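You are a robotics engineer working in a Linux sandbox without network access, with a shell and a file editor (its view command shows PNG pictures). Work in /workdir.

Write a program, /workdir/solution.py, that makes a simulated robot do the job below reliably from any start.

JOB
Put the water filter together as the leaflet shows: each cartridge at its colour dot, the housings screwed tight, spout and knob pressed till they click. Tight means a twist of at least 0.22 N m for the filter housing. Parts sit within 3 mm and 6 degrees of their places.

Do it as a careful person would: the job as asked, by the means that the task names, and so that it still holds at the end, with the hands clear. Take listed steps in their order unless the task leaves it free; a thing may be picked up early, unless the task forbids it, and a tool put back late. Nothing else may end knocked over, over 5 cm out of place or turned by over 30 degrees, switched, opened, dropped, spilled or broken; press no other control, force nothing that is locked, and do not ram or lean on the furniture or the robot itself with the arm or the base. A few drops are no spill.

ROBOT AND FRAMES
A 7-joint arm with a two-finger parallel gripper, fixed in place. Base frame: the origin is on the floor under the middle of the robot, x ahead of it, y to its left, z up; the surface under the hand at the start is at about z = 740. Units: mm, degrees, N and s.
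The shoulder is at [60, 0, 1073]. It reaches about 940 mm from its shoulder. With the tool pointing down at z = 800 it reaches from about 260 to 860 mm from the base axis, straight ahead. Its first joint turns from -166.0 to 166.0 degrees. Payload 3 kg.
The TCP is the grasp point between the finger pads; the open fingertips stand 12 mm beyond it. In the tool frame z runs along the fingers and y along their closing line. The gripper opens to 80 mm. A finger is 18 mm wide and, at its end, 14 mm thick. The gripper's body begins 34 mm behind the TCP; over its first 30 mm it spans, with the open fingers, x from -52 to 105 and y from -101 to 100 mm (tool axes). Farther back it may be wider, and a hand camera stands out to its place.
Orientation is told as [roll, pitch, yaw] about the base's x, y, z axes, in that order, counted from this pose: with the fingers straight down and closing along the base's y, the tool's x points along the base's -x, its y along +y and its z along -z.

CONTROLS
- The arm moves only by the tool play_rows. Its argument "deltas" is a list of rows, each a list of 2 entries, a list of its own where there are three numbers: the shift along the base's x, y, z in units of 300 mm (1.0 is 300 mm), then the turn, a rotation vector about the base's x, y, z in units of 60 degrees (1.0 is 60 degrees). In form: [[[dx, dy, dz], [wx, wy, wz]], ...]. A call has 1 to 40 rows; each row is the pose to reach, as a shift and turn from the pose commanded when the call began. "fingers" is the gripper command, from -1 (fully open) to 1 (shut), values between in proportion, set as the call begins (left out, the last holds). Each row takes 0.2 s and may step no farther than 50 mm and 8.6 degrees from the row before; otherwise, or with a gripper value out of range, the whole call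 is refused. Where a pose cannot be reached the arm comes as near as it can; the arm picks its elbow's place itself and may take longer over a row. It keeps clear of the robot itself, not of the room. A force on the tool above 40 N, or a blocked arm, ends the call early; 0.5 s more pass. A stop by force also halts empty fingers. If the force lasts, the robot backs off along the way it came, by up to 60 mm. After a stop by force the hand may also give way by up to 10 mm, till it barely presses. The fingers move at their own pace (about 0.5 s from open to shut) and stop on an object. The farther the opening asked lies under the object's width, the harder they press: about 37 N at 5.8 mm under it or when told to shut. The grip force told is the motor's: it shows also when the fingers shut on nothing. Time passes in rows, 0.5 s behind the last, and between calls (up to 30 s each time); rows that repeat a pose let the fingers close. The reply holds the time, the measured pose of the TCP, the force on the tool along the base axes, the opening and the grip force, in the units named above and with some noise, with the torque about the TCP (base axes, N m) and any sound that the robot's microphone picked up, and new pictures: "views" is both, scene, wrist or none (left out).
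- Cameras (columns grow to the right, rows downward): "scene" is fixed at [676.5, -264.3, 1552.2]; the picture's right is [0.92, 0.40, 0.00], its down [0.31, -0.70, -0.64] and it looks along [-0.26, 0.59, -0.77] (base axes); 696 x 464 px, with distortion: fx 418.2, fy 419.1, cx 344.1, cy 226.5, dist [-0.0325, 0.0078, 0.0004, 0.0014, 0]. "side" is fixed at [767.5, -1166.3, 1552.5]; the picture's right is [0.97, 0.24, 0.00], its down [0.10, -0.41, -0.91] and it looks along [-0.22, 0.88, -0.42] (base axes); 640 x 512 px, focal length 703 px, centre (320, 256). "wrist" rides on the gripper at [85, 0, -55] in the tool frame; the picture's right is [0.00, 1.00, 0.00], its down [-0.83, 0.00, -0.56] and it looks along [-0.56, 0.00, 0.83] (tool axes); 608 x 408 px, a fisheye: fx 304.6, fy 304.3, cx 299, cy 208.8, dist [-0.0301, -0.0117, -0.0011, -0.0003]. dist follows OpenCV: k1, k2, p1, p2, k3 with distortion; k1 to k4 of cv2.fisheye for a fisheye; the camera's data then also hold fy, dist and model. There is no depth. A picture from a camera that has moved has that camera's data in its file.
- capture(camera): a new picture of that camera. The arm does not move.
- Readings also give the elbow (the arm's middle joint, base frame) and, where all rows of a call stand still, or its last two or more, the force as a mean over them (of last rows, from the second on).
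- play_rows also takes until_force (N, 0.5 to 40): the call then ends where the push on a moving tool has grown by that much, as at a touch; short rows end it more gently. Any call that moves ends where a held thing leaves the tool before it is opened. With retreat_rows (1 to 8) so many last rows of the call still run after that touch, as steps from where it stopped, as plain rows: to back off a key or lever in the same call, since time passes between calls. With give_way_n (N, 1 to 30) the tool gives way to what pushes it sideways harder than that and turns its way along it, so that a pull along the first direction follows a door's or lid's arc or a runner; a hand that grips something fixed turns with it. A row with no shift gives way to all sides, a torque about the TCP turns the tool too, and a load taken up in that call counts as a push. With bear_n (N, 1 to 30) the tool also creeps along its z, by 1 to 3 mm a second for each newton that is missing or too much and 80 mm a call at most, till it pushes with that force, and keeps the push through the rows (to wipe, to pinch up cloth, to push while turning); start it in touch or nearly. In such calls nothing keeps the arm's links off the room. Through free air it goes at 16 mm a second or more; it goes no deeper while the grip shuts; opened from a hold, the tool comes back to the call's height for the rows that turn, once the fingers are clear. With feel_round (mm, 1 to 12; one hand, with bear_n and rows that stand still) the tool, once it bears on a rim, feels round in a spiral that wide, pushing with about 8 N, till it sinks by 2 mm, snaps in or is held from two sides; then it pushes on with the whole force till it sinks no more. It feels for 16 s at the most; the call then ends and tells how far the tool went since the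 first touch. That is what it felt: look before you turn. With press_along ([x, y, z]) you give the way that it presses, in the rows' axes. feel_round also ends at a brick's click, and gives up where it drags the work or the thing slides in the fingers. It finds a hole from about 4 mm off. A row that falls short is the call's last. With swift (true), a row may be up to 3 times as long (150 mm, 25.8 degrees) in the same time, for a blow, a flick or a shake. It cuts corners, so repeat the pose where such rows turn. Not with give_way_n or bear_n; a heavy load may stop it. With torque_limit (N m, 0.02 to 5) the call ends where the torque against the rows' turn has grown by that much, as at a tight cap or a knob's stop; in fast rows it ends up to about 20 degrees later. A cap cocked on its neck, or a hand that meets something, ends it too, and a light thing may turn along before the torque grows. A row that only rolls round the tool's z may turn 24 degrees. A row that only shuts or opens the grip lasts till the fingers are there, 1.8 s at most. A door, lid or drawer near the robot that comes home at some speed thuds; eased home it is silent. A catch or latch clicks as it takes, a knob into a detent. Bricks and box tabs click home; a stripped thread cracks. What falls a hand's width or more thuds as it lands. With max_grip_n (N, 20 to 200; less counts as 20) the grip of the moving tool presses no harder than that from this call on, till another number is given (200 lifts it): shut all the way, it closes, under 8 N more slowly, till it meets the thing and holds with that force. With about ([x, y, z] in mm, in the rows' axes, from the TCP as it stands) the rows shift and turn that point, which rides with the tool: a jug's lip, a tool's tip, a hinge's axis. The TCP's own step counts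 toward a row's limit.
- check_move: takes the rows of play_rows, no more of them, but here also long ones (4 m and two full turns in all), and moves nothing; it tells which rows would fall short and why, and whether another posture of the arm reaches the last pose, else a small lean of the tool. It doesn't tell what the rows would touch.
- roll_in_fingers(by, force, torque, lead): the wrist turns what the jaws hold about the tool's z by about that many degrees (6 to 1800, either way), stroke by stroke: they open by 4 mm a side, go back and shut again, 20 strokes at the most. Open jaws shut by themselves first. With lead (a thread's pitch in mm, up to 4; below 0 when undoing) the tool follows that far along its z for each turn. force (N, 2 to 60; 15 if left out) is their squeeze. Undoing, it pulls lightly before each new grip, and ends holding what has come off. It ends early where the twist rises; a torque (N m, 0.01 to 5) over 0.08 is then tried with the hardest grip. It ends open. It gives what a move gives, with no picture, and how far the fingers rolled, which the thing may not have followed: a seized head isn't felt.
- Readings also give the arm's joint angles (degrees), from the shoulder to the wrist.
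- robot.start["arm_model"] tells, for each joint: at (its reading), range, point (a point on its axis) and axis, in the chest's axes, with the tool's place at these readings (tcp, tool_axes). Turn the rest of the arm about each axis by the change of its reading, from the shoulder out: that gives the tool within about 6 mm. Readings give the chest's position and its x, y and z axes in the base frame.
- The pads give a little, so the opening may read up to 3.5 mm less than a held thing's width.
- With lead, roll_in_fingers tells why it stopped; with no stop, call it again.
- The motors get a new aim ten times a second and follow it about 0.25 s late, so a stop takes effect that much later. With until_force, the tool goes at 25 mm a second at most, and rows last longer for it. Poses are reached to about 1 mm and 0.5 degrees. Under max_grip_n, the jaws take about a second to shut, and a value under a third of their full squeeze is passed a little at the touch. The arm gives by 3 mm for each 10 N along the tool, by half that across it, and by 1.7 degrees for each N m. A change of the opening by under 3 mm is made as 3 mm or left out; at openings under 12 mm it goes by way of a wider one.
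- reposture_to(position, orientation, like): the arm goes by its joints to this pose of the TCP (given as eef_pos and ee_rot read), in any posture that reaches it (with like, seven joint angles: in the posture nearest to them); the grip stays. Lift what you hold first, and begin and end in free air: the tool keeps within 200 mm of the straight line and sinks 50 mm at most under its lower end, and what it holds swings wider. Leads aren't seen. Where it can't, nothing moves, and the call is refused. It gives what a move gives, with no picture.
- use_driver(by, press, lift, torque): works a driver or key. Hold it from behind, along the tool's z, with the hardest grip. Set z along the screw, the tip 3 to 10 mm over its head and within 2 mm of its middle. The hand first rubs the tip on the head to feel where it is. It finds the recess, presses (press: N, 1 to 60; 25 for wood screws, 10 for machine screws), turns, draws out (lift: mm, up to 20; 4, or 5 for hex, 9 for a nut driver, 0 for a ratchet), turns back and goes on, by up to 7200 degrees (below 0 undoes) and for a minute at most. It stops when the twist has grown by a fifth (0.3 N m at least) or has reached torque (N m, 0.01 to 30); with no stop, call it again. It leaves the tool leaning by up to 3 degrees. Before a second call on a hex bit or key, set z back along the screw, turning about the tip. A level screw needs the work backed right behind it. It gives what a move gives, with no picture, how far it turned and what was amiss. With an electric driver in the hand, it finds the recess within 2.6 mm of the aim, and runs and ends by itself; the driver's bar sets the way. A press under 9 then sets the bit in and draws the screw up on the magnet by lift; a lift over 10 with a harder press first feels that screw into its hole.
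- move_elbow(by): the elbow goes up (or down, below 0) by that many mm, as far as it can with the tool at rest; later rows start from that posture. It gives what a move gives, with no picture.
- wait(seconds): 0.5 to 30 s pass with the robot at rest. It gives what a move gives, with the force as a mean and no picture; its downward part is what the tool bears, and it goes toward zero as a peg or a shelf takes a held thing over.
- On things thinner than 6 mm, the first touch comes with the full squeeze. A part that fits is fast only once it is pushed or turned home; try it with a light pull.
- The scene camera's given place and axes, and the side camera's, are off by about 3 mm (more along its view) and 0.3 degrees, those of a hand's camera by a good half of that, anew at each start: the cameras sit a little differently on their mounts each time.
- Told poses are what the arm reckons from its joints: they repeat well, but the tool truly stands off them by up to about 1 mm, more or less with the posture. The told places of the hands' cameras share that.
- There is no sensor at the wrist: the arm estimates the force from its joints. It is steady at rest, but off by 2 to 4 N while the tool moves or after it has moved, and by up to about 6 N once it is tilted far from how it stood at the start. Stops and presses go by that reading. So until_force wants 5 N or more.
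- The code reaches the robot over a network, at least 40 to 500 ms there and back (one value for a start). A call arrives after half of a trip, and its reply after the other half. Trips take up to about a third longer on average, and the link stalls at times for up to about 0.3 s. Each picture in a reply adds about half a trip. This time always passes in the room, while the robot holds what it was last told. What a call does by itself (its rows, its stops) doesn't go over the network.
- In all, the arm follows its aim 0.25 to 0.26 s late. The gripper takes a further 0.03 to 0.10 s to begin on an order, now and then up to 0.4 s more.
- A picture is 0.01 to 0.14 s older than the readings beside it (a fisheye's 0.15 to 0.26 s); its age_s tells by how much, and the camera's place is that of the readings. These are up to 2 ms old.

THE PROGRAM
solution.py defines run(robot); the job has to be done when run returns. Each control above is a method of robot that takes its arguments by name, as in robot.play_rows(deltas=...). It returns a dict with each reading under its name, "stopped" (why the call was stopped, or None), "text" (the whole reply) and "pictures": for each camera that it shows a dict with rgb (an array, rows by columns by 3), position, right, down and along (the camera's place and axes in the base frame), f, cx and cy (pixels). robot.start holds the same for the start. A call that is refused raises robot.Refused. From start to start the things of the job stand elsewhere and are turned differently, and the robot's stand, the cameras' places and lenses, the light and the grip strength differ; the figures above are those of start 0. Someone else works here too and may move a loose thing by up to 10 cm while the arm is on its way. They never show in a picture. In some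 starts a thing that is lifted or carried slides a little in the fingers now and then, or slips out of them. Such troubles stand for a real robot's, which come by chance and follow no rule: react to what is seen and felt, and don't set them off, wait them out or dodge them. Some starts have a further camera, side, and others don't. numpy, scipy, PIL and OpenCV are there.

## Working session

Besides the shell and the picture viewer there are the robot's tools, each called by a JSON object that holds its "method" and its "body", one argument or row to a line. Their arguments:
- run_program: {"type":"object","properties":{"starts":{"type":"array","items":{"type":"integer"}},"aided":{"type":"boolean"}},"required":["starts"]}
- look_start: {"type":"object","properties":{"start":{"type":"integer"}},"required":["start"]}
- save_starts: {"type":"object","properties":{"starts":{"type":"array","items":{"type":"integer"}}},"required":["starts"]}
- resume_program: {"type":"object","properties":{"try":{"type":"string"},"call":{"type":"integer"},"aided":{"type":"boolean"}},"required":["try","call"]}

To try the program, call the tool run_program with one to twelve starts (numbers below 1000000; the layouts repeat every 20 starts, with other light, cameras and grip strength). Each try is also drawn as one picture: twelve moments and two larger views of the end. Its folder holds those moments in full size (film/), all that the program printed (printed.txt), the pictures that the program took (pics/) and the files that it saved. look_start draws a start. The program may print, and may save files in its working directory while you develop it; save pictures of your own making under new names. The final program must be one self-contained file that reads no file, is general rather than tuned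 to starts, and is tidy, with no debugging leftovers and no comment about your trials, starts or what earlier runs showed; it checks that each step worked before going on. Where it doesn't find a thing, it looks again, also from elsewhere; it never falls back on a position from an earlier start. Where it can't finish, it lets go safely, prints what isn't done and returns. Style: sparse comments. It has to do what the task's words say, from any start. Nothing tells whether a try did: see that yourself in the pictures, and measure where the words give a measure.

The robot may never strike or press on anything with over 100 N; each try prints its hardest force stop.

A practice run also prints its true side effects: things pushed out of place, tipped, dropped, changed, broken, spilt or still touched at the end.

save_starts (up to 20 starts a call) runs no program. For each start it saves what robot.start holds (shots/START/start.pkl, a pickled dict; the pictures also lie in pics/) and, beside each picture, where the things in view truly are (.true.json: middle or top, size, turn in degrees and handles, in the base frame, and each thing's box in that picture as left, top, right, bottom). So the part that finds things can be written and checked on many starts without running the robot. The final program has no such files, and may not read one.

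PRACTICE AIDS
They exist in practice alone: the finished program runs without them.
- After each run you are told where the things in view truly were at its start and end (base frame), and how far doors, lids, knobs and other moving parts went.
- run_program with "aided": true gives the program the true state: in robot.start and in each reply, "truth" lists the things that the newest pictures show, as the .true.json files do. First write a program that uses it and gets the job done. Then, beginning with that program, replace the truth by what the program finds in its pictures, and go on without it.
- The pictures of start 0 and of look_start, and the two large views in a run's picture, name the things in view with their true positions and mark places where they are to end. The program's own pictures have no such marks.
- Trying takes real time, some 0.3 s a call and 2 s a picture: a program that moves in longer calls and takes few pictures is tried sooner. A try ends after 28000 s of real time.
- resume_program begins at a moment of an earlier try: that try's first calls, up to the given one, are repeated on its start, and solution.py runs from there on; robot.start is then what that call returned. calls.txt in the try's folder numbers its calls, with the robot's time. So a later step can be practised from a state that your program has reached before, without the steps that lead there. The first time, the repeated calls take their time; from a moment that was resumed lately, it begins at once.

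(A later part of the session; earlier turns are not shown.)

View /workdir/tmp/m_scene_0.jpg

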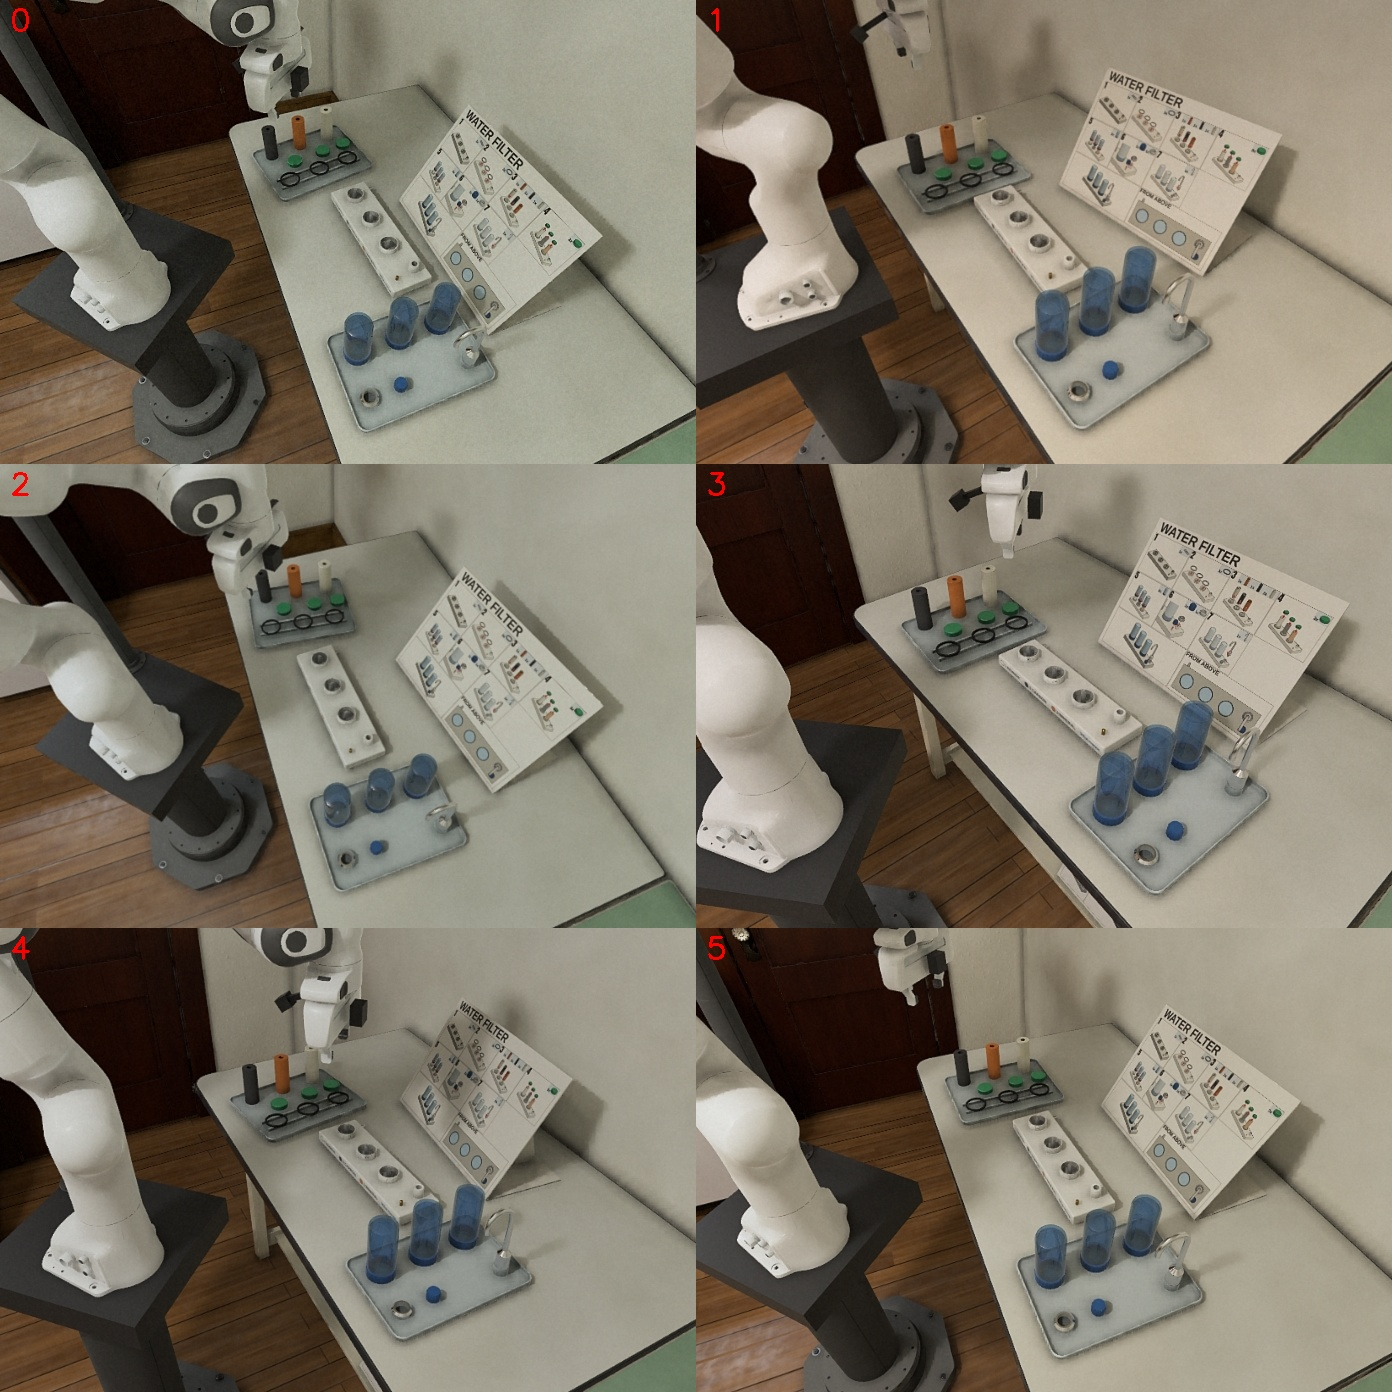

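View /workdir/tmp/m_scene_6.jpg

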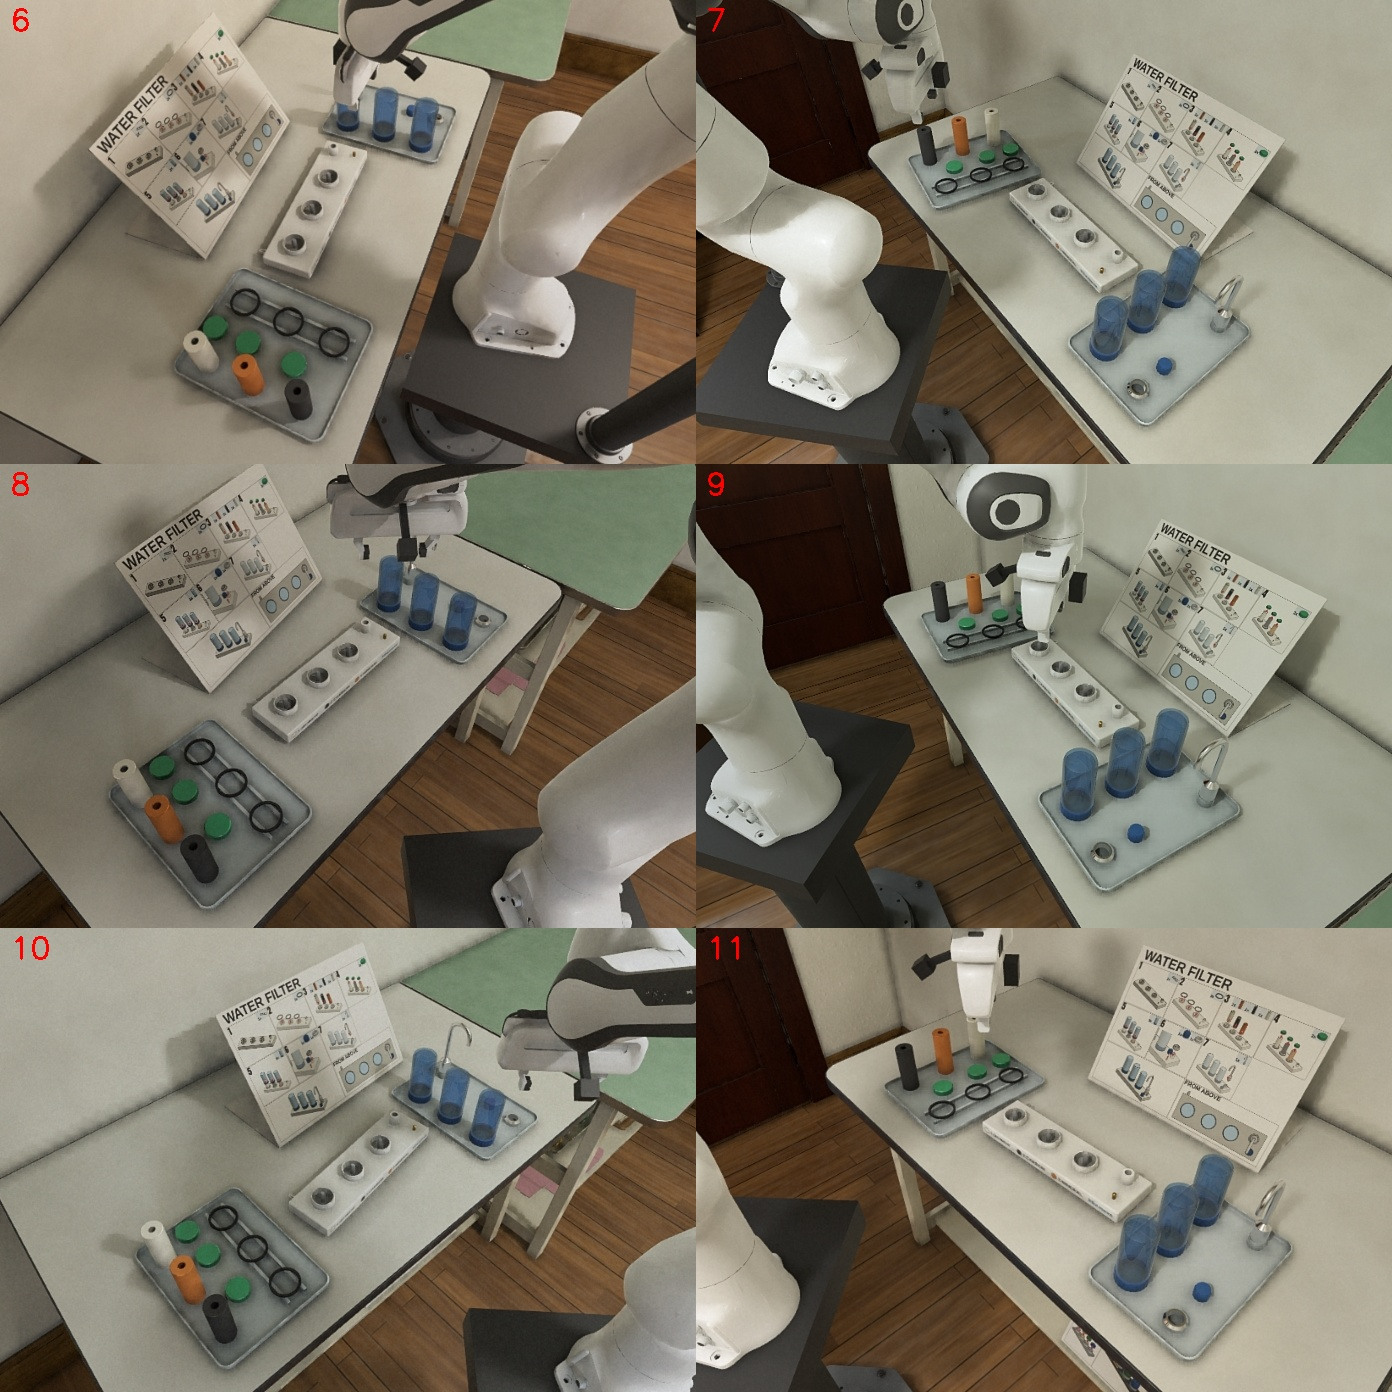

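View /workdir/tmp/m_scene_12.jpg

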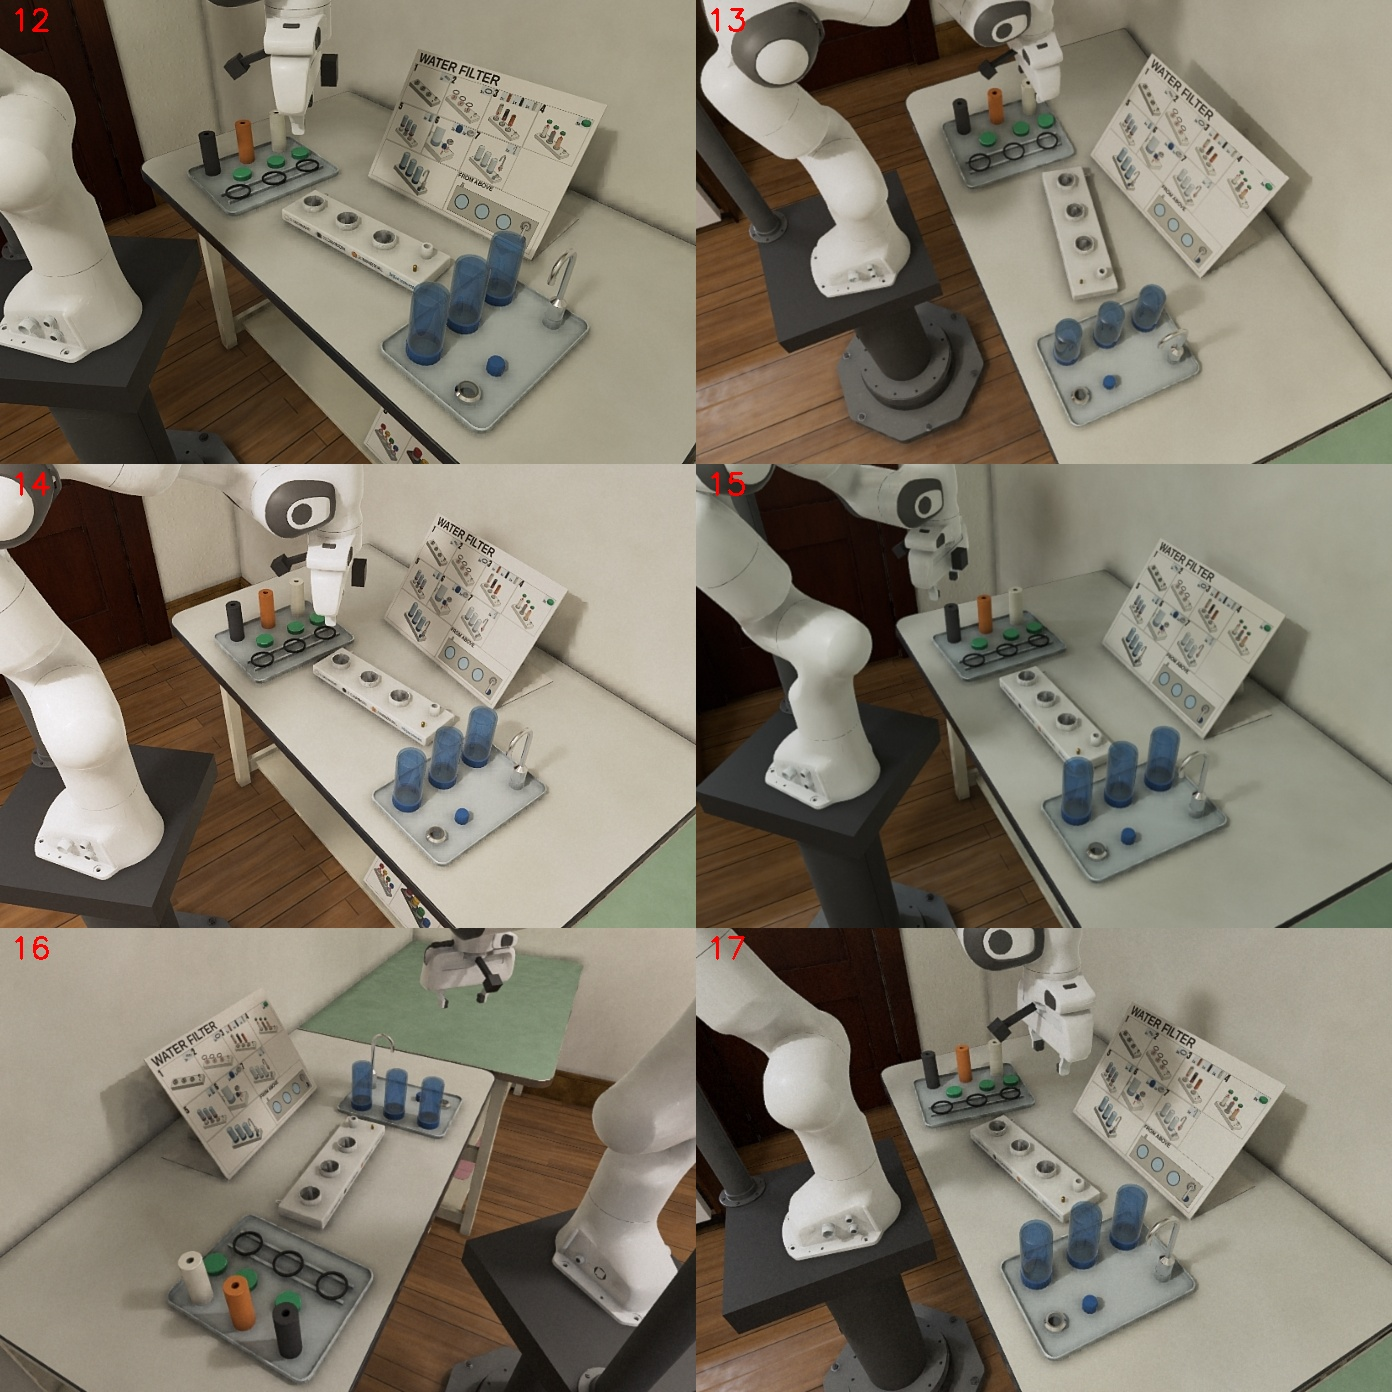

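```bash
cd /workdir; cat > tmp/lay.py <<'E'
import json,numpy as np
def truth(i):
    T={}
    for cam in ['scene','wrist','side']:
        for t in json.load(open(f'shots/{i}/pics/000_{cam}.true.json'))['things']:
            T[(t['name'],tuple(t['centre']))]=t
    return list(T.values())
if __name__=='__main__':
  for i in range(20):
    T=truth(i)
    b=[t for t in T if t['name']=='water filter base'][0]
    a=np.radians(b['yaw']);R=np.array([[np.cos(a),np.sin(a)],[-np.sin(a),np.cos(a)]])
    print(i,len(T),b['centre'],b['yaw'],b['size'],b['foot_top_z'], 'maxr',max(round(np.hypot(t['centre'][0]-60,t['centre'][1])) for t in T),'minr',min(round(np.hypot(t['centre'][0]-60,t['centre'][1])) for t in T))
    print('   ',' '.join(f"{t['name'].split()[0][:3]}{t['name'].split()[-1][:3]}{np.round(R@(np.array(t['centre'][:2])-b['centre'][:2])).astype(int).tolist()}/{t['yaw']-b['yaw']:.0f}" for t in sorted(T,key=lambda t:t['name']) if t is not b).replace(', ',','))
E
python3 tmp/lay.py
```

```text
0 16 [497.0, 378.0, 767.0] -41.0 [340.0, 116.0, 54.0] [740.0, 794.0] maxr 706 minr 481
    carcar[-403,-143]/95 carcap[-347,-93]/95 carcap[-356,-1]/95 carcap[-361,68]/95 filhou[247,-185]/86 filhou[254,-94]/86 filhou[261,-3]/86 housea[-278,-133]/95 housea[-286,-41]/95 housea[-293,51]/95 mincar[-411,-52]/95 sedcar[-418,41]/95 sporin[339,-205]/86 swispo[358,-20]/-4 valkno[344,-141]/86
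1 16 [472.0, -135.0, 767.0] -93.0 [340.0, 116.0, 54.0] [740.0, 794.0] maxr 676 minr 333
    carcar[-382,-122]/92 carcap[-325,-74]/92 carcap[-326,18]/92 carcap[-329,87]/92 filhou[263,-105]/93 filhou[258,-14]/93 filhou[253,78]/93 housea[-257,-119]/92 housea[-260,-27]/92 housea[-262,65]/92 mincar[-385,-30]/92 sedcar[-387,62]/92 sporin[356,-114]/93 swispo[352,73]/3 valkno[353,-49]/93
2 16 [412.0, 299.0, 767.0] -42.0 [340.0, 116.0, 54.0] [740.0, 794.0] maxr 666 minr 443
    carcar[-429,-67]/81 carcap[-363,-32]/81 carcap[-349,59]/81 carcap[-337,127]/81 filhou[257,-113]/87 filhou[262,-21]/87 filhou[266,70]/87 housea[-306,-88]/81 housea[-290,2]/81 housea[-275,94]/81 mincar[-414,23]/81 sedcar[-400,114]/81 sporin[349,-132]/87 swispo[364,55]/-3 valkno[352,-67]/87
3 16 [471.0, 352.0, 767.0] -46.0 [340.0, 116.0, 54.0] [740.0, 794.0] maxr 706 minr 479
    carcar[-398,-122]/88 carcap[-337,-77]/88 carcap[-333,15]/88 carcap[-331,83]/88 filhou[260,-125]/91 filhou[260,-33]/91 filhou[259,59]/91 housea[-273,-126]/88 housea[-270,-34]/88 housea[-266,58]/88 mincar[-395,-29]/88 sedcar[-391,63]/88 sporin[354,-137]/91 swispo[356,49]/1 valkno[353,-72]/91
4 16 [444.0, 399.0, 767.0] -43.0 [340.0, 116.0, 54.0] [740.0, 794.0] maxr 733 minr 481
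    carcar[-403,-130]/95 carcap[-348,-78]/95 carcap[-357,13]/95 carcap[-364,82]/95 filhou[255,-152]/88 filhou[258,-60]/88 filhou[261,32]/88 housea[-278,-118]/95 housea[-287,-27]/95 housea[-296,65]/95 mincar[-412,-38]/95 sedcar[-420,53]/95 sporin[347,-168]/88 swispo[359,18]/-2 valkno[349,-103]/88
5 16 [440.0, 397.0, 767.0] -43.0 [340.0, 116.0, 54.0] [740.0, 794.0] maxr 738 minr 481
    carcar[-414,-115]/89 carcap[-353,-70]/89 carcap[-351,21]/89 carcap[-350,91]/89 filhou[257,-148]/88 filhou[260,-56]/88 filhou[263,36]/88 housea[-289,-117]/89 housea[-286,-26]/89 housea[-284,66]/89 mincar[-411,-22]/89 sedcar[-409,69]/89 sporin[349,-164]/88 swispo[361,22]/-2 valkno[351,-99]/88
6 16 [457.0, -83.0, 767.0] -89.0 [340.0, 116.0, 54.0] [740.0, 794.0] maxr 606 minr 306
    carcar[-400,-143]/86 carcap[-338,-101]/86 carcap[-331,-9]/86 carcap[-326,60]/86 filhou[256,-158]/89 filhou[258,-67]/89 filhou[259,25]/89 housea[-275,-151]/86 housea[-268,-60]/86 housea[-261,32]/86 mincar[-393,-51]/86 sedcar[-386,41]/86 sporin[349,-173]/89 swispo[357,13]/-1 valkno[350,-108]/89
7 16 [408.0, 360.0, 767.0] -48.0 [340.0, 116.0, 54.0] [740.0, 794.0] maxr 686 minr 438
    carcar[-416,-149]/84 carcap[-353,-109]/84 carcap[-342,-18]/84 carcap[-335,51]/84 filhou[265,-127]/93 filhou[260,-35]/93 filhou[255,58]/93 housea[-292,-163]/84 housea[-282,-71]/84 housea[-272,20]/84 mincar[-406,-57]/84 sedcar[-395,35]/84 sporin[358,-134]/93 swispo[353,52]/3 valkno[356,-70]/93
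8 16 [516.0, 325.0, 767.0] -45.0 [340.0, 116.0, 54.0] [740.0, 794.0] maxr 735 minr 465
    carcar[-426,-131]/87 carcap[-366,-88]/87 carcap[-362,4]/87 carcap[-359,73]/87 filhou[257,-141]/90 filhou[257,-49]/90 filhou[257,42]/90 housea[-302,-136]/87 housea[-298,-45]/87 housea[-293,47]/87 mincar[-422,-39]/87 sedcar[-419,52]/87 sporin[350,-155]/90 swispo[355,31]/0 valkno[350,-90]/90
9 16 [454.0, 408.0, 767.0] -43.0 [340.0, 116.0, 54.0] [740.0, 794.0] maxr 728 minr 478
    carcar[-409,-129]/84 carcap[-345,-89]/84 carcap[-336,3]/84 carcap[-329,71]/84 filhou[254,-169]/88 filhou[258,-76]/88 filhou[262,16]/88 housea[-284,-142]/84 housea[-275,-50]/84 housea[-265,41]/84 mincar[-400,-38]/84 sedcar[-389,54]/84 sporin[347,-185]/88 swispo[359,2]/-2 valkno[350,-120]/88
10 16 [457.0, 412.0, 767.0] -36.0 [340.0, 116.0, 54.0] [740.0, 794.0] maxr 767 minr 524
    carcar[-413,-49]/83 carcap[-350,-10]/83 carcap[-338,81]/83 carcap[-330,150]/83 filhou[240,-151]/81 filhou[254,-60]/81 filhou[268,31]/81 housea[-289,-64]/83 housea[-278,27]/83 housea[-267,119]/83 mincar[-402,43]/83 sedcar[-391,134]/83 sporin[330,-178]/81 swispo[364,5]/-9 valkno[340,-114]/81
11 16 [527.0, 337.0, 767.0] -42.0 [340.0, 116.0, 54.0] [740.0, 794.0] maxr 776 minr 507
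    carcar[-397,-69]/85 carcap[-334,-28]/85 carcap[-327,64]/85 carcap[-321,132]/85 filhou[252,-122]/87 filhou[256,-29]/87 filhou[261,63]/87 housea[-272,-79]/85 housea[-264,12]/85 housea[-257,104]/85 mincar[-389,23]/85 sedcar[-381,114]/85 sporin[343,-139]/87 swispo[359,47]/-3 valkno[347,-75]/87
12 16 [490.0, 235.0, 767.0] -37.0 [340.0, 116.0, 54.0] [740.0, 794.0] maxr 726 minr 403
    carcar[-430,-34]/79 carcap[-363,0]/79 carcap[-346,90]/79 carcap[-333,157]/79 filhou[244,-151]/82 filhou[257,-60]/82 filhou[270,31]/82 housea[-308,-58]/79 housea[-290,32]/79 housea[-273,123]/79 mincar[-413,56]/79 sedcar[-395,147]/79 sporin[335,-177]/82 swispo[365,7]/-8 valkno[344,-113]/82
13 16 [509.0, -136.0, 767.0] -102.0 [340.0, 116.0, 54.0] [740.0, 794.0] maxr 676 minr 333
    carcar[-365,-227]/101 carcap[-316,-171]/101 carcap[-334,-80]/101 carcap[-347,-12]/101 filhou[283,-99]/102 filhou[264,-9]/102 filhou[245,81]/102 housea[-242,-203]/101 housea[-260,-113]/101 housea[-277,-22]/101 mincar[-383,-137]/101 sedcar[-400,-46]/101 sporin[377,-93]/102 swispo[343,90]/12 valkno[363,-29]/102
14 16 [489.0, 442.0, 767.0] -37.0 [340.0, 116.0, 54.0] [740.0, 794.0] maxr 759 minr 524
    carcar[-409,-98]/82 carcap[-343,-61]/82 carcap[-330,29]/82 carcap[-320,98]/82 filhou[235,-190]/82 filhou[247,-99]/82 filhou[260,-8]/82 housea[-286,-116]/82 housea[-271,-25]/82 housea[-259,66]/82 mincar[-395,-7]/82 sedcar[-382,84]/82 sporin[325,-216]/82 swispo[356,-32]/-8 valkno[334,-151]/82
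15 16 [413.0, 297.0, 767.0] -43.0 [340.0, 116.0, 54.0] [740.0, 794.0] maxr 671 minr 449
    carcar[-412,-73]/90 carcap[-353,-27]/90 carcap[-353,65]/90 carcap[-353,134]/90 filhou[257,-108]/88 filhou[260,-16]/88 filhou[263,76]/88 housea[-286,-73]/90 housea[-287,19]/90 housea[-288,112]/90 mincar[-412,18]/90 sedcar[-412,111]/90 sporin[349,-125]/88 swispo[361,62]/-2 valkno[351,-60]/88
16 16 [439.0, 393.0, 767.0] -43.0 [340.0, 116.0, 54.0] [740.0, 794.0] maxr 720 minr 481
    carcar[-407,-117]/84 carcap[-344,-77]/84 carcap[-334,14]/84 carcap[-328,83]/84 filhou[255,-144]/88 filhou[258,-52]/88 filhou[261,40]/88 housea[-283,-130]/84 housea[-273,-39]/84 housea[-264,53]/84 mincar[-398,-25]/84 sedcar[-388,66]/84 sporin[347,-161]/88 swispo[359,26]/-2 valkno[349,-96]/88
17 16 [423.0, -31.0, 767.0] -78.0 [340.0, 116.0, 54.0] [740.0, 794.0] maxr 576 minr 361
    carcar[-432,-16]/72 carcap[-362,10]/72 carcap[-334,99]/72 carcap[-313,164]/72 filhou[230,-172]/78 filhou[249,-82]/78 filhou[269,8]/78 housea[-313,-53]/72 housea[-285,34]/72 housea[-256,122]/72 mincar[-404,73]/72 sedcar[-376,160]/72 sporin[319,-204]/78 swispo[362,-23]/-12 valkno[332,-140]/78
18 16 [515.0, -133.0, 767.0] -88.0 [340.0, 116.0, 54.0] [740.0, 794.0] maxr 676 minr 340
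    carcar[-396,-151]/98 carcap[-344,-97]/98 carcap[-356,-6]/98 carcap[-367,63]/98 filhou[253,-171]/88 filhou[256,-79]/88 filhou[260,13]/88 housea[-272,-133]/98 housea[-285,-42]/98 housea[-298,49]/98 mincar[-408,-60]/98 sedcar[-422,32]/98 sporin[346,-187]/88 swispo[357,-1]/-2 valkno[348,-122]/88
19 16 [437.0, -183.0, 767.0] -89.0 [340.0, 116.0, 54.0] [740.0, 794.0] maxr 682 minr 267
    carcar[-414,-122]/88 carcap[-353,-78]/88 carcap[-351,14]/88 carcap[-350,83]/88 filhou[257,-138]/89 filhou[258,-47]/89 filhou[260,45]/89 housea[-289,-126]/88 housea[-287,-34]/88 housea[-284,58]/88 mincar[-412,-30]/88 sedcar[-409,62]/88 sporin[349,-153]/89 swispo[358,33]/-1 valkno[351,-88]/89
```

```bash
cd /workdir; cat > lib.py <<'E'
import numpy as np, cv2
from scipy.spatial.transform import Rotation as Rot

R_DOWN = np.diag([-1.0, 1.0, -1.0])

def rz(deg):
    return Rot.from_euler('z', deg, degrees=True).as_matrix()

def tool_rot(rpy):
    return Rot.from_euler('xyz', rpy, degrees=True).as_matrix() @ R_DOWN

class Cam:
    def __init__(self, pic):
        self.rgb = pic.get('rgb')
        self.pos = np.array(pic['position'], float)
        self.R = np.array([pic['right'], pic['down'], pic['along']], float)
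        self.f = np.array([pic['f'], pic.get('fy', pic['f'])], float)
        self.c = np.array([pic['cx'], pic['cy']], float)
        self.dist = np.array(pic.get('dist', np.zeros(5)), float)
        self.fisheye = pic.get('model') == 'fisheye'
    def project(self, pts):
        q = (np.asarray(pts, float) - self.pos) @ self.R.T
        x, y, z = q[..., 0], q[..., 1], q[..., 2]
        k = self.dist
        if self.fisheye:
            r = np.hypot(x, y) + 1e-9
            t = np.arctan2(r, z); t2 = t * t
            s = t * (1 + t2 * (k[0] + t2 * (k[1] + t2 * (k[2] + t2 * k[3])))) / r
            u, v = x * s, y * s
        else:
            x, y = x / z, y / z
            r2 = x * x + y * y
            s = 1 + r2 * (k[0] + r2 * (k[1] + r2 * k[4]))
            u = x * s + 2 * k[2] * x * y + k[3] * (r2 + 2 * x * x)
            v = y * s + k[2] * (r2 + 2 * y * y) + 2 * k[3] * x * y
        return np.stack([u, v], -1) * self.f + self.c
    def ray(self, px):
        p = ((np.asarray(px, float).reshape(-1, 2) - self.c) / self.f).reshape(-1, 1, 2)
        if self.fisheye:
            u = cv2.fisheye.undistortPoints(p, np.eye(3), self.dist[:4])
        else:
            u = cv2.undistortPoints(p, np.eye(3), self.dist)
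        d = np.c_[u.reshape(-1, 2), np.ones(len(p))] @ self.R
        return d / np.linalg.norm(d, axis=1, keepdims=True)
    def on_plane(self, px, z):
        d = self.ray(px)
        return self.pos + d * ((z - self.pos[2]) / d[:, 2])[:, None]

def triangulate(cams, pxs):
    A = np.zeros((3, 3)); b = np.zeros(3)
    for c, p in zip(cams, pxs):
        d = c.ray(p)[0]; M = np.eye(3) - np.outer(d, d)
        A += M; b += M @ c.pos
    return np.linalg.solve(A, b)
E
python3 -c "
from lib import *
import pickle
s=pickle.load(open('shots/0/start.pkl','rb'))
sc=Cam(s['pictures']['scene']);sd=Cam(s['pictures']['side'])
for a,b in [((467,105),(422,160)),((602,236),(546,208)),((491,333),(487,328))]:
    print(triangulate([sc,sd],[a,b]))
print(sc.on_plane([(400,202),(491,333)],742))
"

```

```text
[ 606.97299739  584.07995117 1014.34703114]
[ 899.94243195  305.85664192 1012.66510441]
[802.77400718 205.04436906 762.33641229]
[[506.07106811 496.72562391 742.        ]
 [801.69242742 216.22513603 742.        ]]
```

{"method": "look_start", "body": {
  "start": 12
}}

```text
time: 0.0
eef_pos: [396.9, 155.3, 1045.2]
ee_rot: [0.1, 0.2, -0.2]
ft_force: [0.0, 0.0, 0.0]
moment: [0.0, 0.0, 0.0]
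finger_gap: 79.9
grasp_force: 0.0
joint angles: [23.0, -29.7, 1.6, 152.1, 1.1, 57.8, 24.0]
elbow: [-19.0, -31.0, 1388.1]
chest position: [-0.0, -0.0, 1073.1]
chest axes: [[1.0, 0.0, 0.0], [0.0, 1.0, 0.0], [0.0, 0.0, 1.0]]
pictures: runs/002_start12/pics/000_scene.png, runs/002_start12/pics/000_wrist.png, runs/002_start12/pics/000_side.png
```

View /workdir/runs/002_start12/pics/000_scene.png

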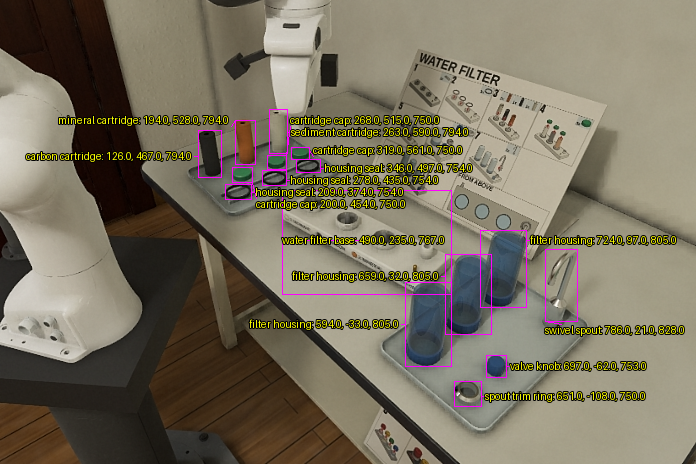

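```bash
cd /workdir; python3 -c "
import cv2
im=cv2.imread('shots/12/pics/000_scene.png')
cv2.imwrite('tmp/a.png',cv2.resize(im[30:310,270:620],None,fx=4,fy=4,interpolation=cv2.INTER_CUBIC))
"; ls -R runs
```

```text
runs:
002_start12

runs/002_start12:
pics

runs/002_start12/pics:
000_scene.json
000_scene.png
000_side.json
000_side.png
000_wrist.json
000_wrist.png
```

View /workdir/tmp/a.png

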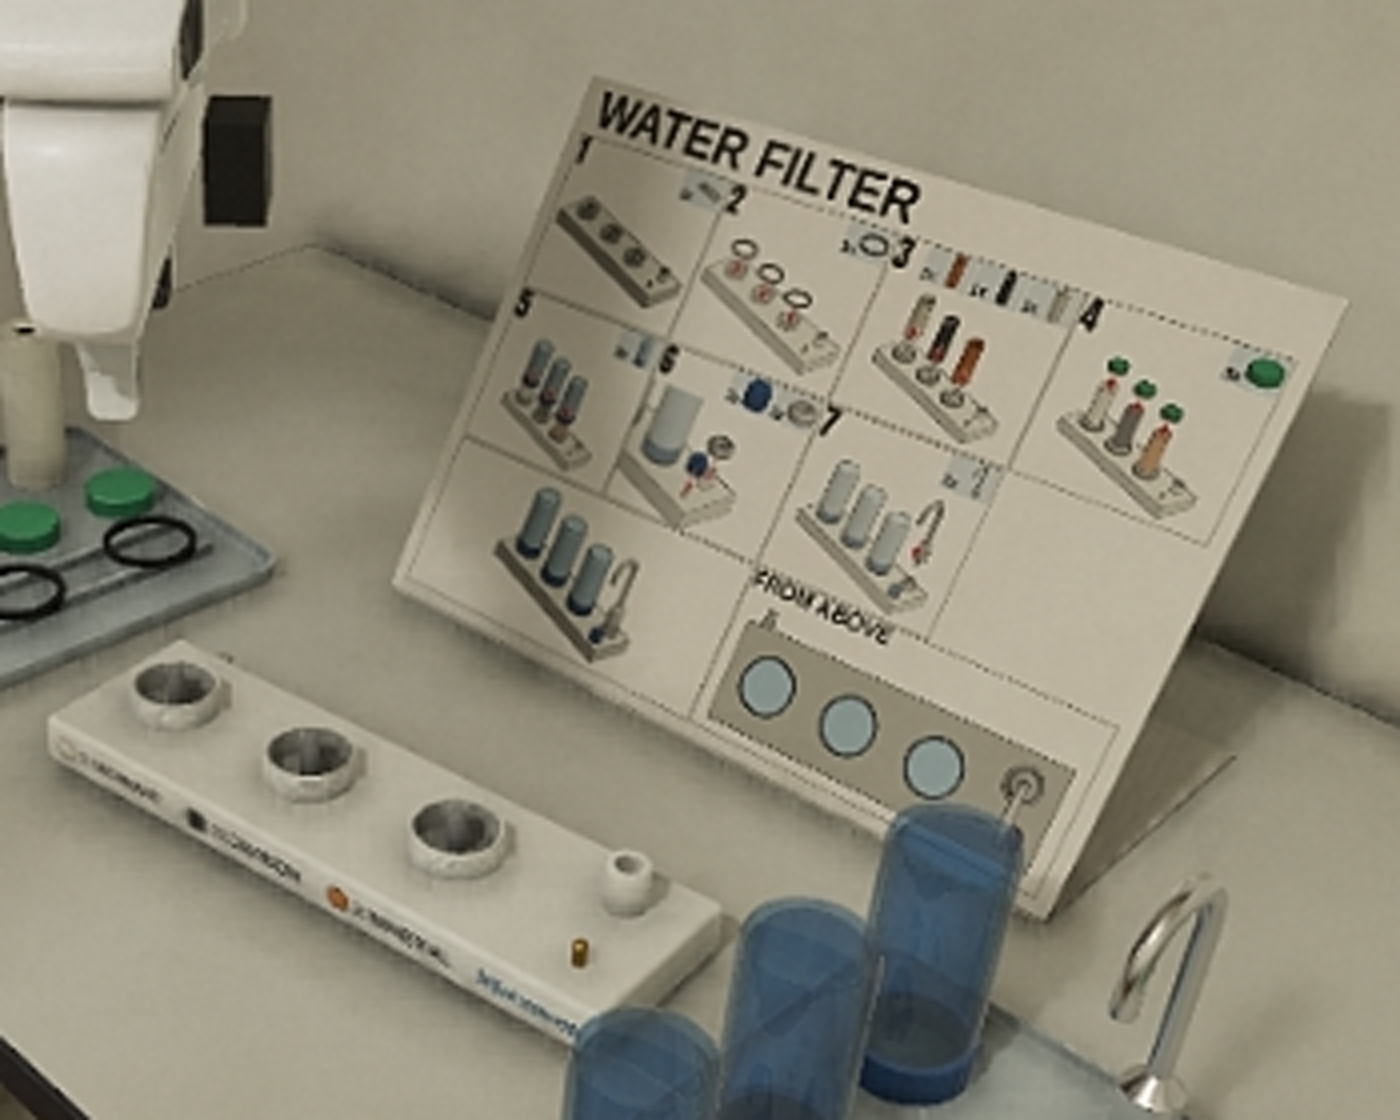

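```bash
cd /workdir; cat >> lib.py <<'E'

class Arm:
    def __init__(self, robot):
        self.robot = robot
        self.last = robot.start
        self.p = np.array(self.last['eef_pos'], float)
        self.R = tool_rot(self.last['ee_rot'])
    def rows(self, p, R, step=45.0, turn=8.0):
        d = np.asarray(p, float) - self.p
        w = Rot.from_matrix(R @ self.R.T).as_rotvec(degrees=True)
        n = int(max(1, np.ceil(np.linalg.norm(d) / step), np.ceil(np.linalg.norm(w) / turn)))
        return [[(d * k / n / 300).tolist(), (w * k / n / 60).tolist()] for k in range(1, n + 1)]
    def go(self, p, R=None, step=45.0, turn=8.0, hold=0, **kw):
        R = self.R if R is None else R
        rows = self.rows(p, R, step, turn)
        rows += [rows[-1]] * hold
        r = self.last = self.robot.play_rows(deltas=rows, **kw)
        if r['stopped']:
            self.p = np.array(r['eef_pos'], float); self.R = tool_rot(r['ee_rot'])
        else:
            self.p = np.array(p, float); self.R = R
        return r
E
cat > explore1.py <<'E'
def run(robot):
    arm = Arm(robot)
    T = robot.start['truth']
    print(T if not isinstance(T, dict) else T.keys())
    things = T['things'] if isinstance(T, dict) else T
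    def find(n): return [np.array(t['centre']) for t in things if t['name'] == n]
    base = [t for t in things if t['name'] == 'water filter base'][0]
    B = np.array(base['centre']); yaw = base['yaw']
    def view(target, az, tilt, dist):
        R = rz(az) @ Rot.from_euler('y', -tilt, degrees=True).as_matrix() @ R_DOWN
        along = R @ np.array([-0.56, 0, 0.83])
        p = np.array(target) - along * dist - R @ np.array([85, 0, -55])
        r = arm.go(p, R, hold=2, views='wrist')
        print(np.round(p), r['text'])
    L = np.array([704, 400, 878.]); ax = np.array([0.726, -0.688, 0]); up = np.array([.33, .30, .9])
    view(L + up*30, 44, 25, 270)
    for a, b in [(-120, 70), (0, 70), (120, 70), (90, 0), (-40, 0), (-90, -70), (90, -70)]:
        view(L + ax * a + up * b, 44, 20 if b > -50 else 10, 190)
    arm.go([430, 300, 1000], rz(49) @ R_DOWN)
    Rb = rz(yaw)
    for x in (-120, -30, 60, 130):
        view(B + Rb @ np.array([x, 0, 10]), 49, 0, 150)
    view(B + Rb @ np.array([0, -55, -10]), 49, 20, 230)
    view(B + Rb @ np.array([90, -20, 10]), 49, 25, 170)
    view(B + Rb @ np.array([-60, -20, 10]), 49, 25, 170)
    arm.go([400, 300, 1000], rz(49) @ R_DOWN)
    arm.go([300, 500, 1000], rz(100) @ R_DOWN)
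    view(find('housing seal')[1], 144, 0, 180)
    view(find('housing seal')[0], 144, 0, 150)
    view(find('mineral cartridge')[0]+[0,0,30], 144, 0, 170)
    arm.go([300, 500, 1000], rz(70) @ R_DOWN)
    arm.go([550, 100, 1020], rz(45) @ R_DOWN)
    view(find('filter housing')[0] + [0,0,20], 45, 0, 200)
    view(find('spout trim ring')[0], 45, 0, 210)
    view(find('valve knob')[0], 45, 0, 210)
    arm.go([620, 50, 1000], rz(45) @ R_DOWN)
    view(find('swivel spout')[0], 45, 0, 230)
E
cat lib.py explore1.py > solution.py
```

```text
(no output)
```

{"method": "run_program", "body": {
  "starts": [0],
  "aided": true
}}

```text
start 0: the program ran to its end; ended at 58 s after 28 calls; force stops 0; side effects: none; picture: runs/003_start0/film.png
truly, at the start (base frame, mm): water filter base middle [497.0, 378.0, 767.0], turned -41.0 degrees; housing seal middle [200.0, 460.0, 754.0], turned 54.0 degrees; sediment cartridge middle [208.0, 683.0, 794.0], turned 54.0 degrees; cartridge cap middle [174.0, 536.0, 750.0], turned 54.0 degrees; housing seal middle [254.0, 535.0, 754.0], turned 54.0 degrees; carbon cartridge middle [99.0, 534.0, 794.0], turned 54.0 degrees; cartridge cap middle [228.0, 611.0, 750.0], turned 54.0 degrees; housing seal middle [309.0, 609.0, 754.0], turned 54.0 degrees; mineral cartridge middle [153.0, 608.0, 794.0], turned 54.0 degrees; cartridge cap middle [269.0, 666.0, 750.0], turned 54.0 degrees; spout trim ring middle [618.0, 1.0, 750.0], turned 45.0 degrees; filter housing middle [562.0, 76.0, 805.0], turned 45.0 degrees; filter housing middle [627.0, 141.0, 805.0], turned 45.0 degrees; filter housing middle [692.0, 205.0, 805.0], turned 45.0 degrees; swivel spout middle [754.0, 128.0, 828.0], turned -45.0 degrees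; valve knob middle [664.0, 46.0, 753.0], turned 45.0 degrees
truly, at the end (base frame, mm): water filter base middle [497.0, 378.0, 767.0], turned -41.0 degrees; housing seal middle [200.0, 460.0, 754.0], turned 54.0 degrees; sediment cartridge middle [208.0, 683.0, 794.0], turned 54.0 degrees; cartridge cap middle [174.0, 536.0, 750.0], turned 54.0 degrees; housing seal middle [254.0, 535.0, 754.0], turned 54.0 degrees; carbon cartridge middle [99.0, 534.0, 794.0], turned 54.0 degrees; cartridge cap middle [228.0, 611.0, 750.0], turned 54.0 degrees; housing seal middle [309.0, 609.0, 754.0], turned 54.0 degrees; mineral cartridge middle [153.0, 608.0, 794.0], turned 54.0 degrees; cartridge cap middle [269.0, 666.0, 750.0], turned 54.0 degrees; spout trim ring middle [618.0, 1.0, 750.0], turned 45.0 degrees; filter housing middle [562.0, 76.0, 805.0], turned 45.0 degrees; filter housing middle [627.0, 141.0, 805.0], turned 45.0 degrees; filter housing middle [692.0, 205.0, 805.0], turned 45.0 degrees; swivel spout middle [754.0, 128.0, 828.0], turned -45.0 degrees; valve knob middle [664.0, 46.0, 753.0], turned 45.0 degrees
.3, 17.4, 24.1, -83.1]
elbow: [65.0, 173.1, 1349.8]
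joints allow a turn about the tool's z of: [180.0, -180.0]
chest position: [-0.2, 0.2, 1072.9]
chest axes: [[1.0, 0.0, 0.0], [0.0, 1.0, 0.0], [0.0, 0.0, 1.0]]
[161. 602. 910.] time: 43.2
eef_pos: [160.8, 602.4, 909.9]
ee_rot: [0.1, 0.1, 143.9]
ft_force: [-0.4, 0.8, 0.0]
mean force: [-0.95, 1.42, 0.17]
moment: [-0.04, 0.08, 0.09]
finger_gap: 80.0
grasp_force: 0.1
joint angles: [103.1, 24.2, -23.8, 113.2, 13.3, 45.4, -72.1]
elbow: [48.0, 201.1, 1330.1]
joints allow a turn about the tool's z of: [190.0, -150.0]
chest position: [-0.2, 0.2, 1072.9]
chest axes: [[1.0, 0.0, 0.0], [0.0, 1.0, 0.0], [0.0, 0.0, 1.0]]
[543.  57. 936.] time: 50.5
eef_pos: [542.3, 57.1, 936.3]
ee_rot: [0.1, 0.1, 44.8]
ft_force: [-0.5, 1.2, -1.4]
mean force: [0.11, 1.15, -1.57]
moment: [0.04, 0.2, 0.13]
finger_gap: 80.0
grasp_force: 0.1
joint angles: [105.5, -9.4, -99.2, 138.7, -14.3, 40.8, -27.7]
elbow: [155.8, -41.0, 1382.9]
joints allow a turn about the tool's z of: [150.0, -210.0]
chest position: [-0.2, 0.2, 1072.9]
chest axes: [[1.0, 0.0, 0.0], [0.0, 1.0, 0.0], [0.0, 0.0, 1.0]]
[595. -22. 869.] time: 52.2
eef_pos: [594.5, -21.7, 869.0]
ee_rot: [0.1, 0.2, 44.8]
ft_force: [-1.8, -0.4, -0.5]
mean force: [-1.38, -0.57, -0.61]
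moment: [0.06, -0.12, 0.16]
finger_gap: 80.0
grasp_force: 0.0
joint angles: [122.9, -28.4, -126.2, 128.3, -36.5, 40.2, -22.1]
elbow: [221.0, -126.0, 1328.0]
joints allow a turn about the tool's z of: [160.0, -200.0]
chest position: [-0.2, 0.2, 1072.9]
chest axes: [[1.0, 0.0, 0.0], [0.0, 1.0, 0.0], [0.0, 0.0, 1.0]]
[641.  23. 872.] time: 53.8
eef_pos: [640.6, 23.5, 872.2]
ee_rot: [0.1, 0.1, 44.8]
ft_force: [-0.5, 1.8, -0.8]
mean force: [-0.25, 1.97, -0.71]
moment: [-0.17, 0.09, 0.11]
finger_gap: 80.0
grasp_force: 0.1
joint angles: [133.3, -34.1, -129.4, 118.5, -37.7, 45.1, -17.7]
elbow: [256.9, -117.1, 1305.1]
joints allow a turn about the tool's z of: [150.0, -200.0]
chest position: [-0.2, 0.2, 1072.9]
chest axes: [[1.0, 0.0, 0.0], [0.0, 1.0, 0.0], [0.0, 0.0, 1.0]]
[723.  97. 964.] time: 57.6
eef_pos: [722.8, 96.6, 963.5]
ee_rot: [0.1, 0.1, 44.8]
ft_force: [-1.2, 0.6, -0.3]
mean force: [-0.48, 0.42, -0.43]
moment: [-0.08, 0.03, 0.1]
finger_gap: 80.0
grasp_force: 0.2
joint angles: [146.0, -39.5, -127.7, 95.0, -34.3, 63.1, -16.6]
elbow: [295.0, -80.1, 1284.9]
joints allow a turn about the tool's z of: [140.0, -200.0]
chest position: [-0.2, 0.2, 1072.9]
chest axes: [[1.0, 0.0, 0.0], [0.0, 1.0, 0.0], [0.0, 0.0, 1.0]]
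```

```bash
cd /workdir; ls runs/003_start0 runs/003_start0/pics | head -70; grep -E "joint angles|^\[|stop|short" runs/003_start0/printed.txt | cut -c1-200; head -5 runs/003_start0/calls.txt | cut -c1-300
cat > tmp/grid.py <<'E'
import sys,cv2,numpy as np
out=sys.argv[1];cols=int(sys.argv[2]);sc=float(sys.argv[3])
ims=[]
for f in sys.argv[4:]:
    im=cv2.imread(f)
    im=cv2.resize(im,None,fx=sc,fy=sc,interpolation=cv2.INTER_CUBIC if sc>1 else cv2.INTER_AREA)
    cv2.putText(im,f.split('/')[-1][:-4],(5,18),0,0.55,(0,0,255),1)
    ims.append(im)
h=max(i.shape[0] for i in ims);w=max(i.shape[1] for i in ims)
ims=[cv2.copyMakeBorder(i,0,h-i.shape[0],0,w-i.shape[1],0) for i in ims]
while len(ims)%cols: ims.append(ims[0]*0)
cv2.imwrite(out,np.vstack([np.hstack(ims[k:k+cols]) for k in range(0,len(ims),cols)]),[cv2.IMWRITE_JPEG_QUALITY,92])
E
```

```text
runs/003_start0:
calls.txt
film
film.png
pics
printed.txt
solution.py

runs/003_start0/pics:
000_scene.json
000_scene.png
000_side.json
000_side.png
000_wrist.json
000_wrist.png
001_wrist.json
001_wrist.png
002_wrist.json
002_wrist.png
003_wrist.json
003_wrist.png
005_wrist.json
005_wrist.png
006_wrist.json
006_wrist.png
007_wrist.json
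007_wrist.png
009_wrist.json
009_wrist.png
010_wrist.json
010_wrist.png
013_wrist.json
013_wrist.png
014_wrist.json
014_wrist.png
015_wrist.json
015_wrist.png
017_wrist.json
017_wrist.png
018_wrist.json
018_wrist.png
019_wrist.json
019_wrist.png
021_wrist.json
021_wrist.png
025_wrist.json
025_wrist.png
027_wrist.json
027_wrist.png
028_wrist.json
028_wrist.png
032_wrist.json
032_wrist.png
033_wrist.json
033_wrist.png
035_wrist.json
035_wrist.png
037_wrist.json
037_wrist.png
[{'name': 'water filter base', 'centre': [497.0, 378.0, 767.0], 'size': [340.0, 116.0, 54.0], 'yaw': -41.0, 'tilt': 0, 'foot_top_z': [740.0, 794.0]}, {'name': 'housing seal', 'centre': [200.0, 460.0, 
[ 619.  318. 1030.] time: 2.8
joint angles: [44.8, 9.9, -15.7, 120.7, 19.4, 26.6, -29.9]
[ 600.  465. 1030.] time: 4.8
joint angles: [55.9, 22.4, -16.9, 101.8, 11.9, 36.9, -10.7]
[ 687.  383. 1030.] time: 6.5
joint angles: [44.3, 26.6, -15.7, 94.7, 17.2, 41.2, -23.7]
[ 774.  300. 1030.] time: 8.2
joint angles: [34.3, 34.9, -16.6, 81.3, 22.7, 48.2, -34.6]
[730. 300. 967.] time: 9.8
joint angles: [36.3, 31.1, -14.8, 96.8, 24.2, 36.2, -36.6]
[635. 389. 967.] time: 11.6
joint angles: [48.1, 24.5, -15.1, 108.0, 18.5, 29.7, -23.1]
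[588. 414. 912.] time: 13.1
joint angles: [54.7, 28.7, -17.8, 107.5, 15.7, 35.8, -16.0]
[718. 290. 912.] time: 15.2
joint angles: [37.1, 36.6, -16.3, 93.7, 19.2, 42.8, -32.4]
[407. 457. 846.] time: 19.6
joint angles: [63.4, 24.6, -10.4, 122.1, 7.4, 33.8, -1.1]
[475. 398. 846.] time: 21.3
joint angles: [55.2, 24.8, -11.2, 121.9, 8.4, 34.0, -10.9]
[543. 339. 846.] time: 22.9
joint angles: [47.1, 26.8, -11.9, 118.6, 9.3, 35.4, -20.1]
[596. 293. 846.] time: 24.5
joint angles: [42.4, 29.8, -14.0, 113.7, 11.4, 37.8, -27.8]
[403. 270. 870.] time: 26.7
joint angles: [33.1, 4.5, 14.4, 155.9, 55.1, -0.5, -56.7]
[522. 269. 851.] time: 28.4
joint angles: [18.9, 19.3, 18.2, 137.3, 63.8, 0.1, -77.9]
[409. 368. 851.] time: 30.4
joint angles: [34.3, 18.9, 23.5, 140.9, 71.0, -10.4, -66.8]
[267. 526. 848.] time: 39.5
joint angles: [92.2, 24.9, -23.2, 123.6, 17.5, 34.5, -87.3]
[199. 461. 824.] time: 41.3
joint angles: [99.2, 18.1, -23.5, 140.3, 17.4, 24.1, -83.1]
[161. 602. 910.] time: 43.2
joint angles: [103.1, 24.2, -23.8, 113.2, 13.3, 45.4, -72.1]
[543.  57. 936.] time: 50.5
joint angles: [105.5, -9.4, -99.2, 138.7, -14.3, 40.8, -27.7]
[595. -22. 869.] time: 52.2
joint angles: [122.9, -28.4, -126.2, 128.3, -36.5, 40.2, -22.1]
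[641.  23. 872.] time: 53.8
joint angles: [133.3, -34.1, -129.4, 118.5, -37.7, 45.1, -17.7]
[723.  97. 964.] time: 57.6
joint angles: [146.0, -39.5, -127.7, 95.0, -34.3, 63.1, -16.6]
1 2.8 s play_rows
2 4.8 s play_rows
3 6.5 s play_rows
4 8.2 s play_rows
5 9.8 s play_rows
```

```bash
cd /workdir; P=runs/003_start0/pics; python3 tmp/grid.py tmp/a.jpg 2 1.3 $P/00{1,2,3,5,6,7,9}_wrist.png $P/010_wrist.png; python3 tmp/grid.py tmp/b.jpg 2 1.3 $P/01{3,4,5,7,8,9}_wrist.png $P/021_wrist.png;  python3 tmp/grid.py tmp/c.jpg 2 1.3 $P/02{5,7,8}_wrist.png $P/03{2,3,5,7}_wrist.png
```

```text
(no output)
```

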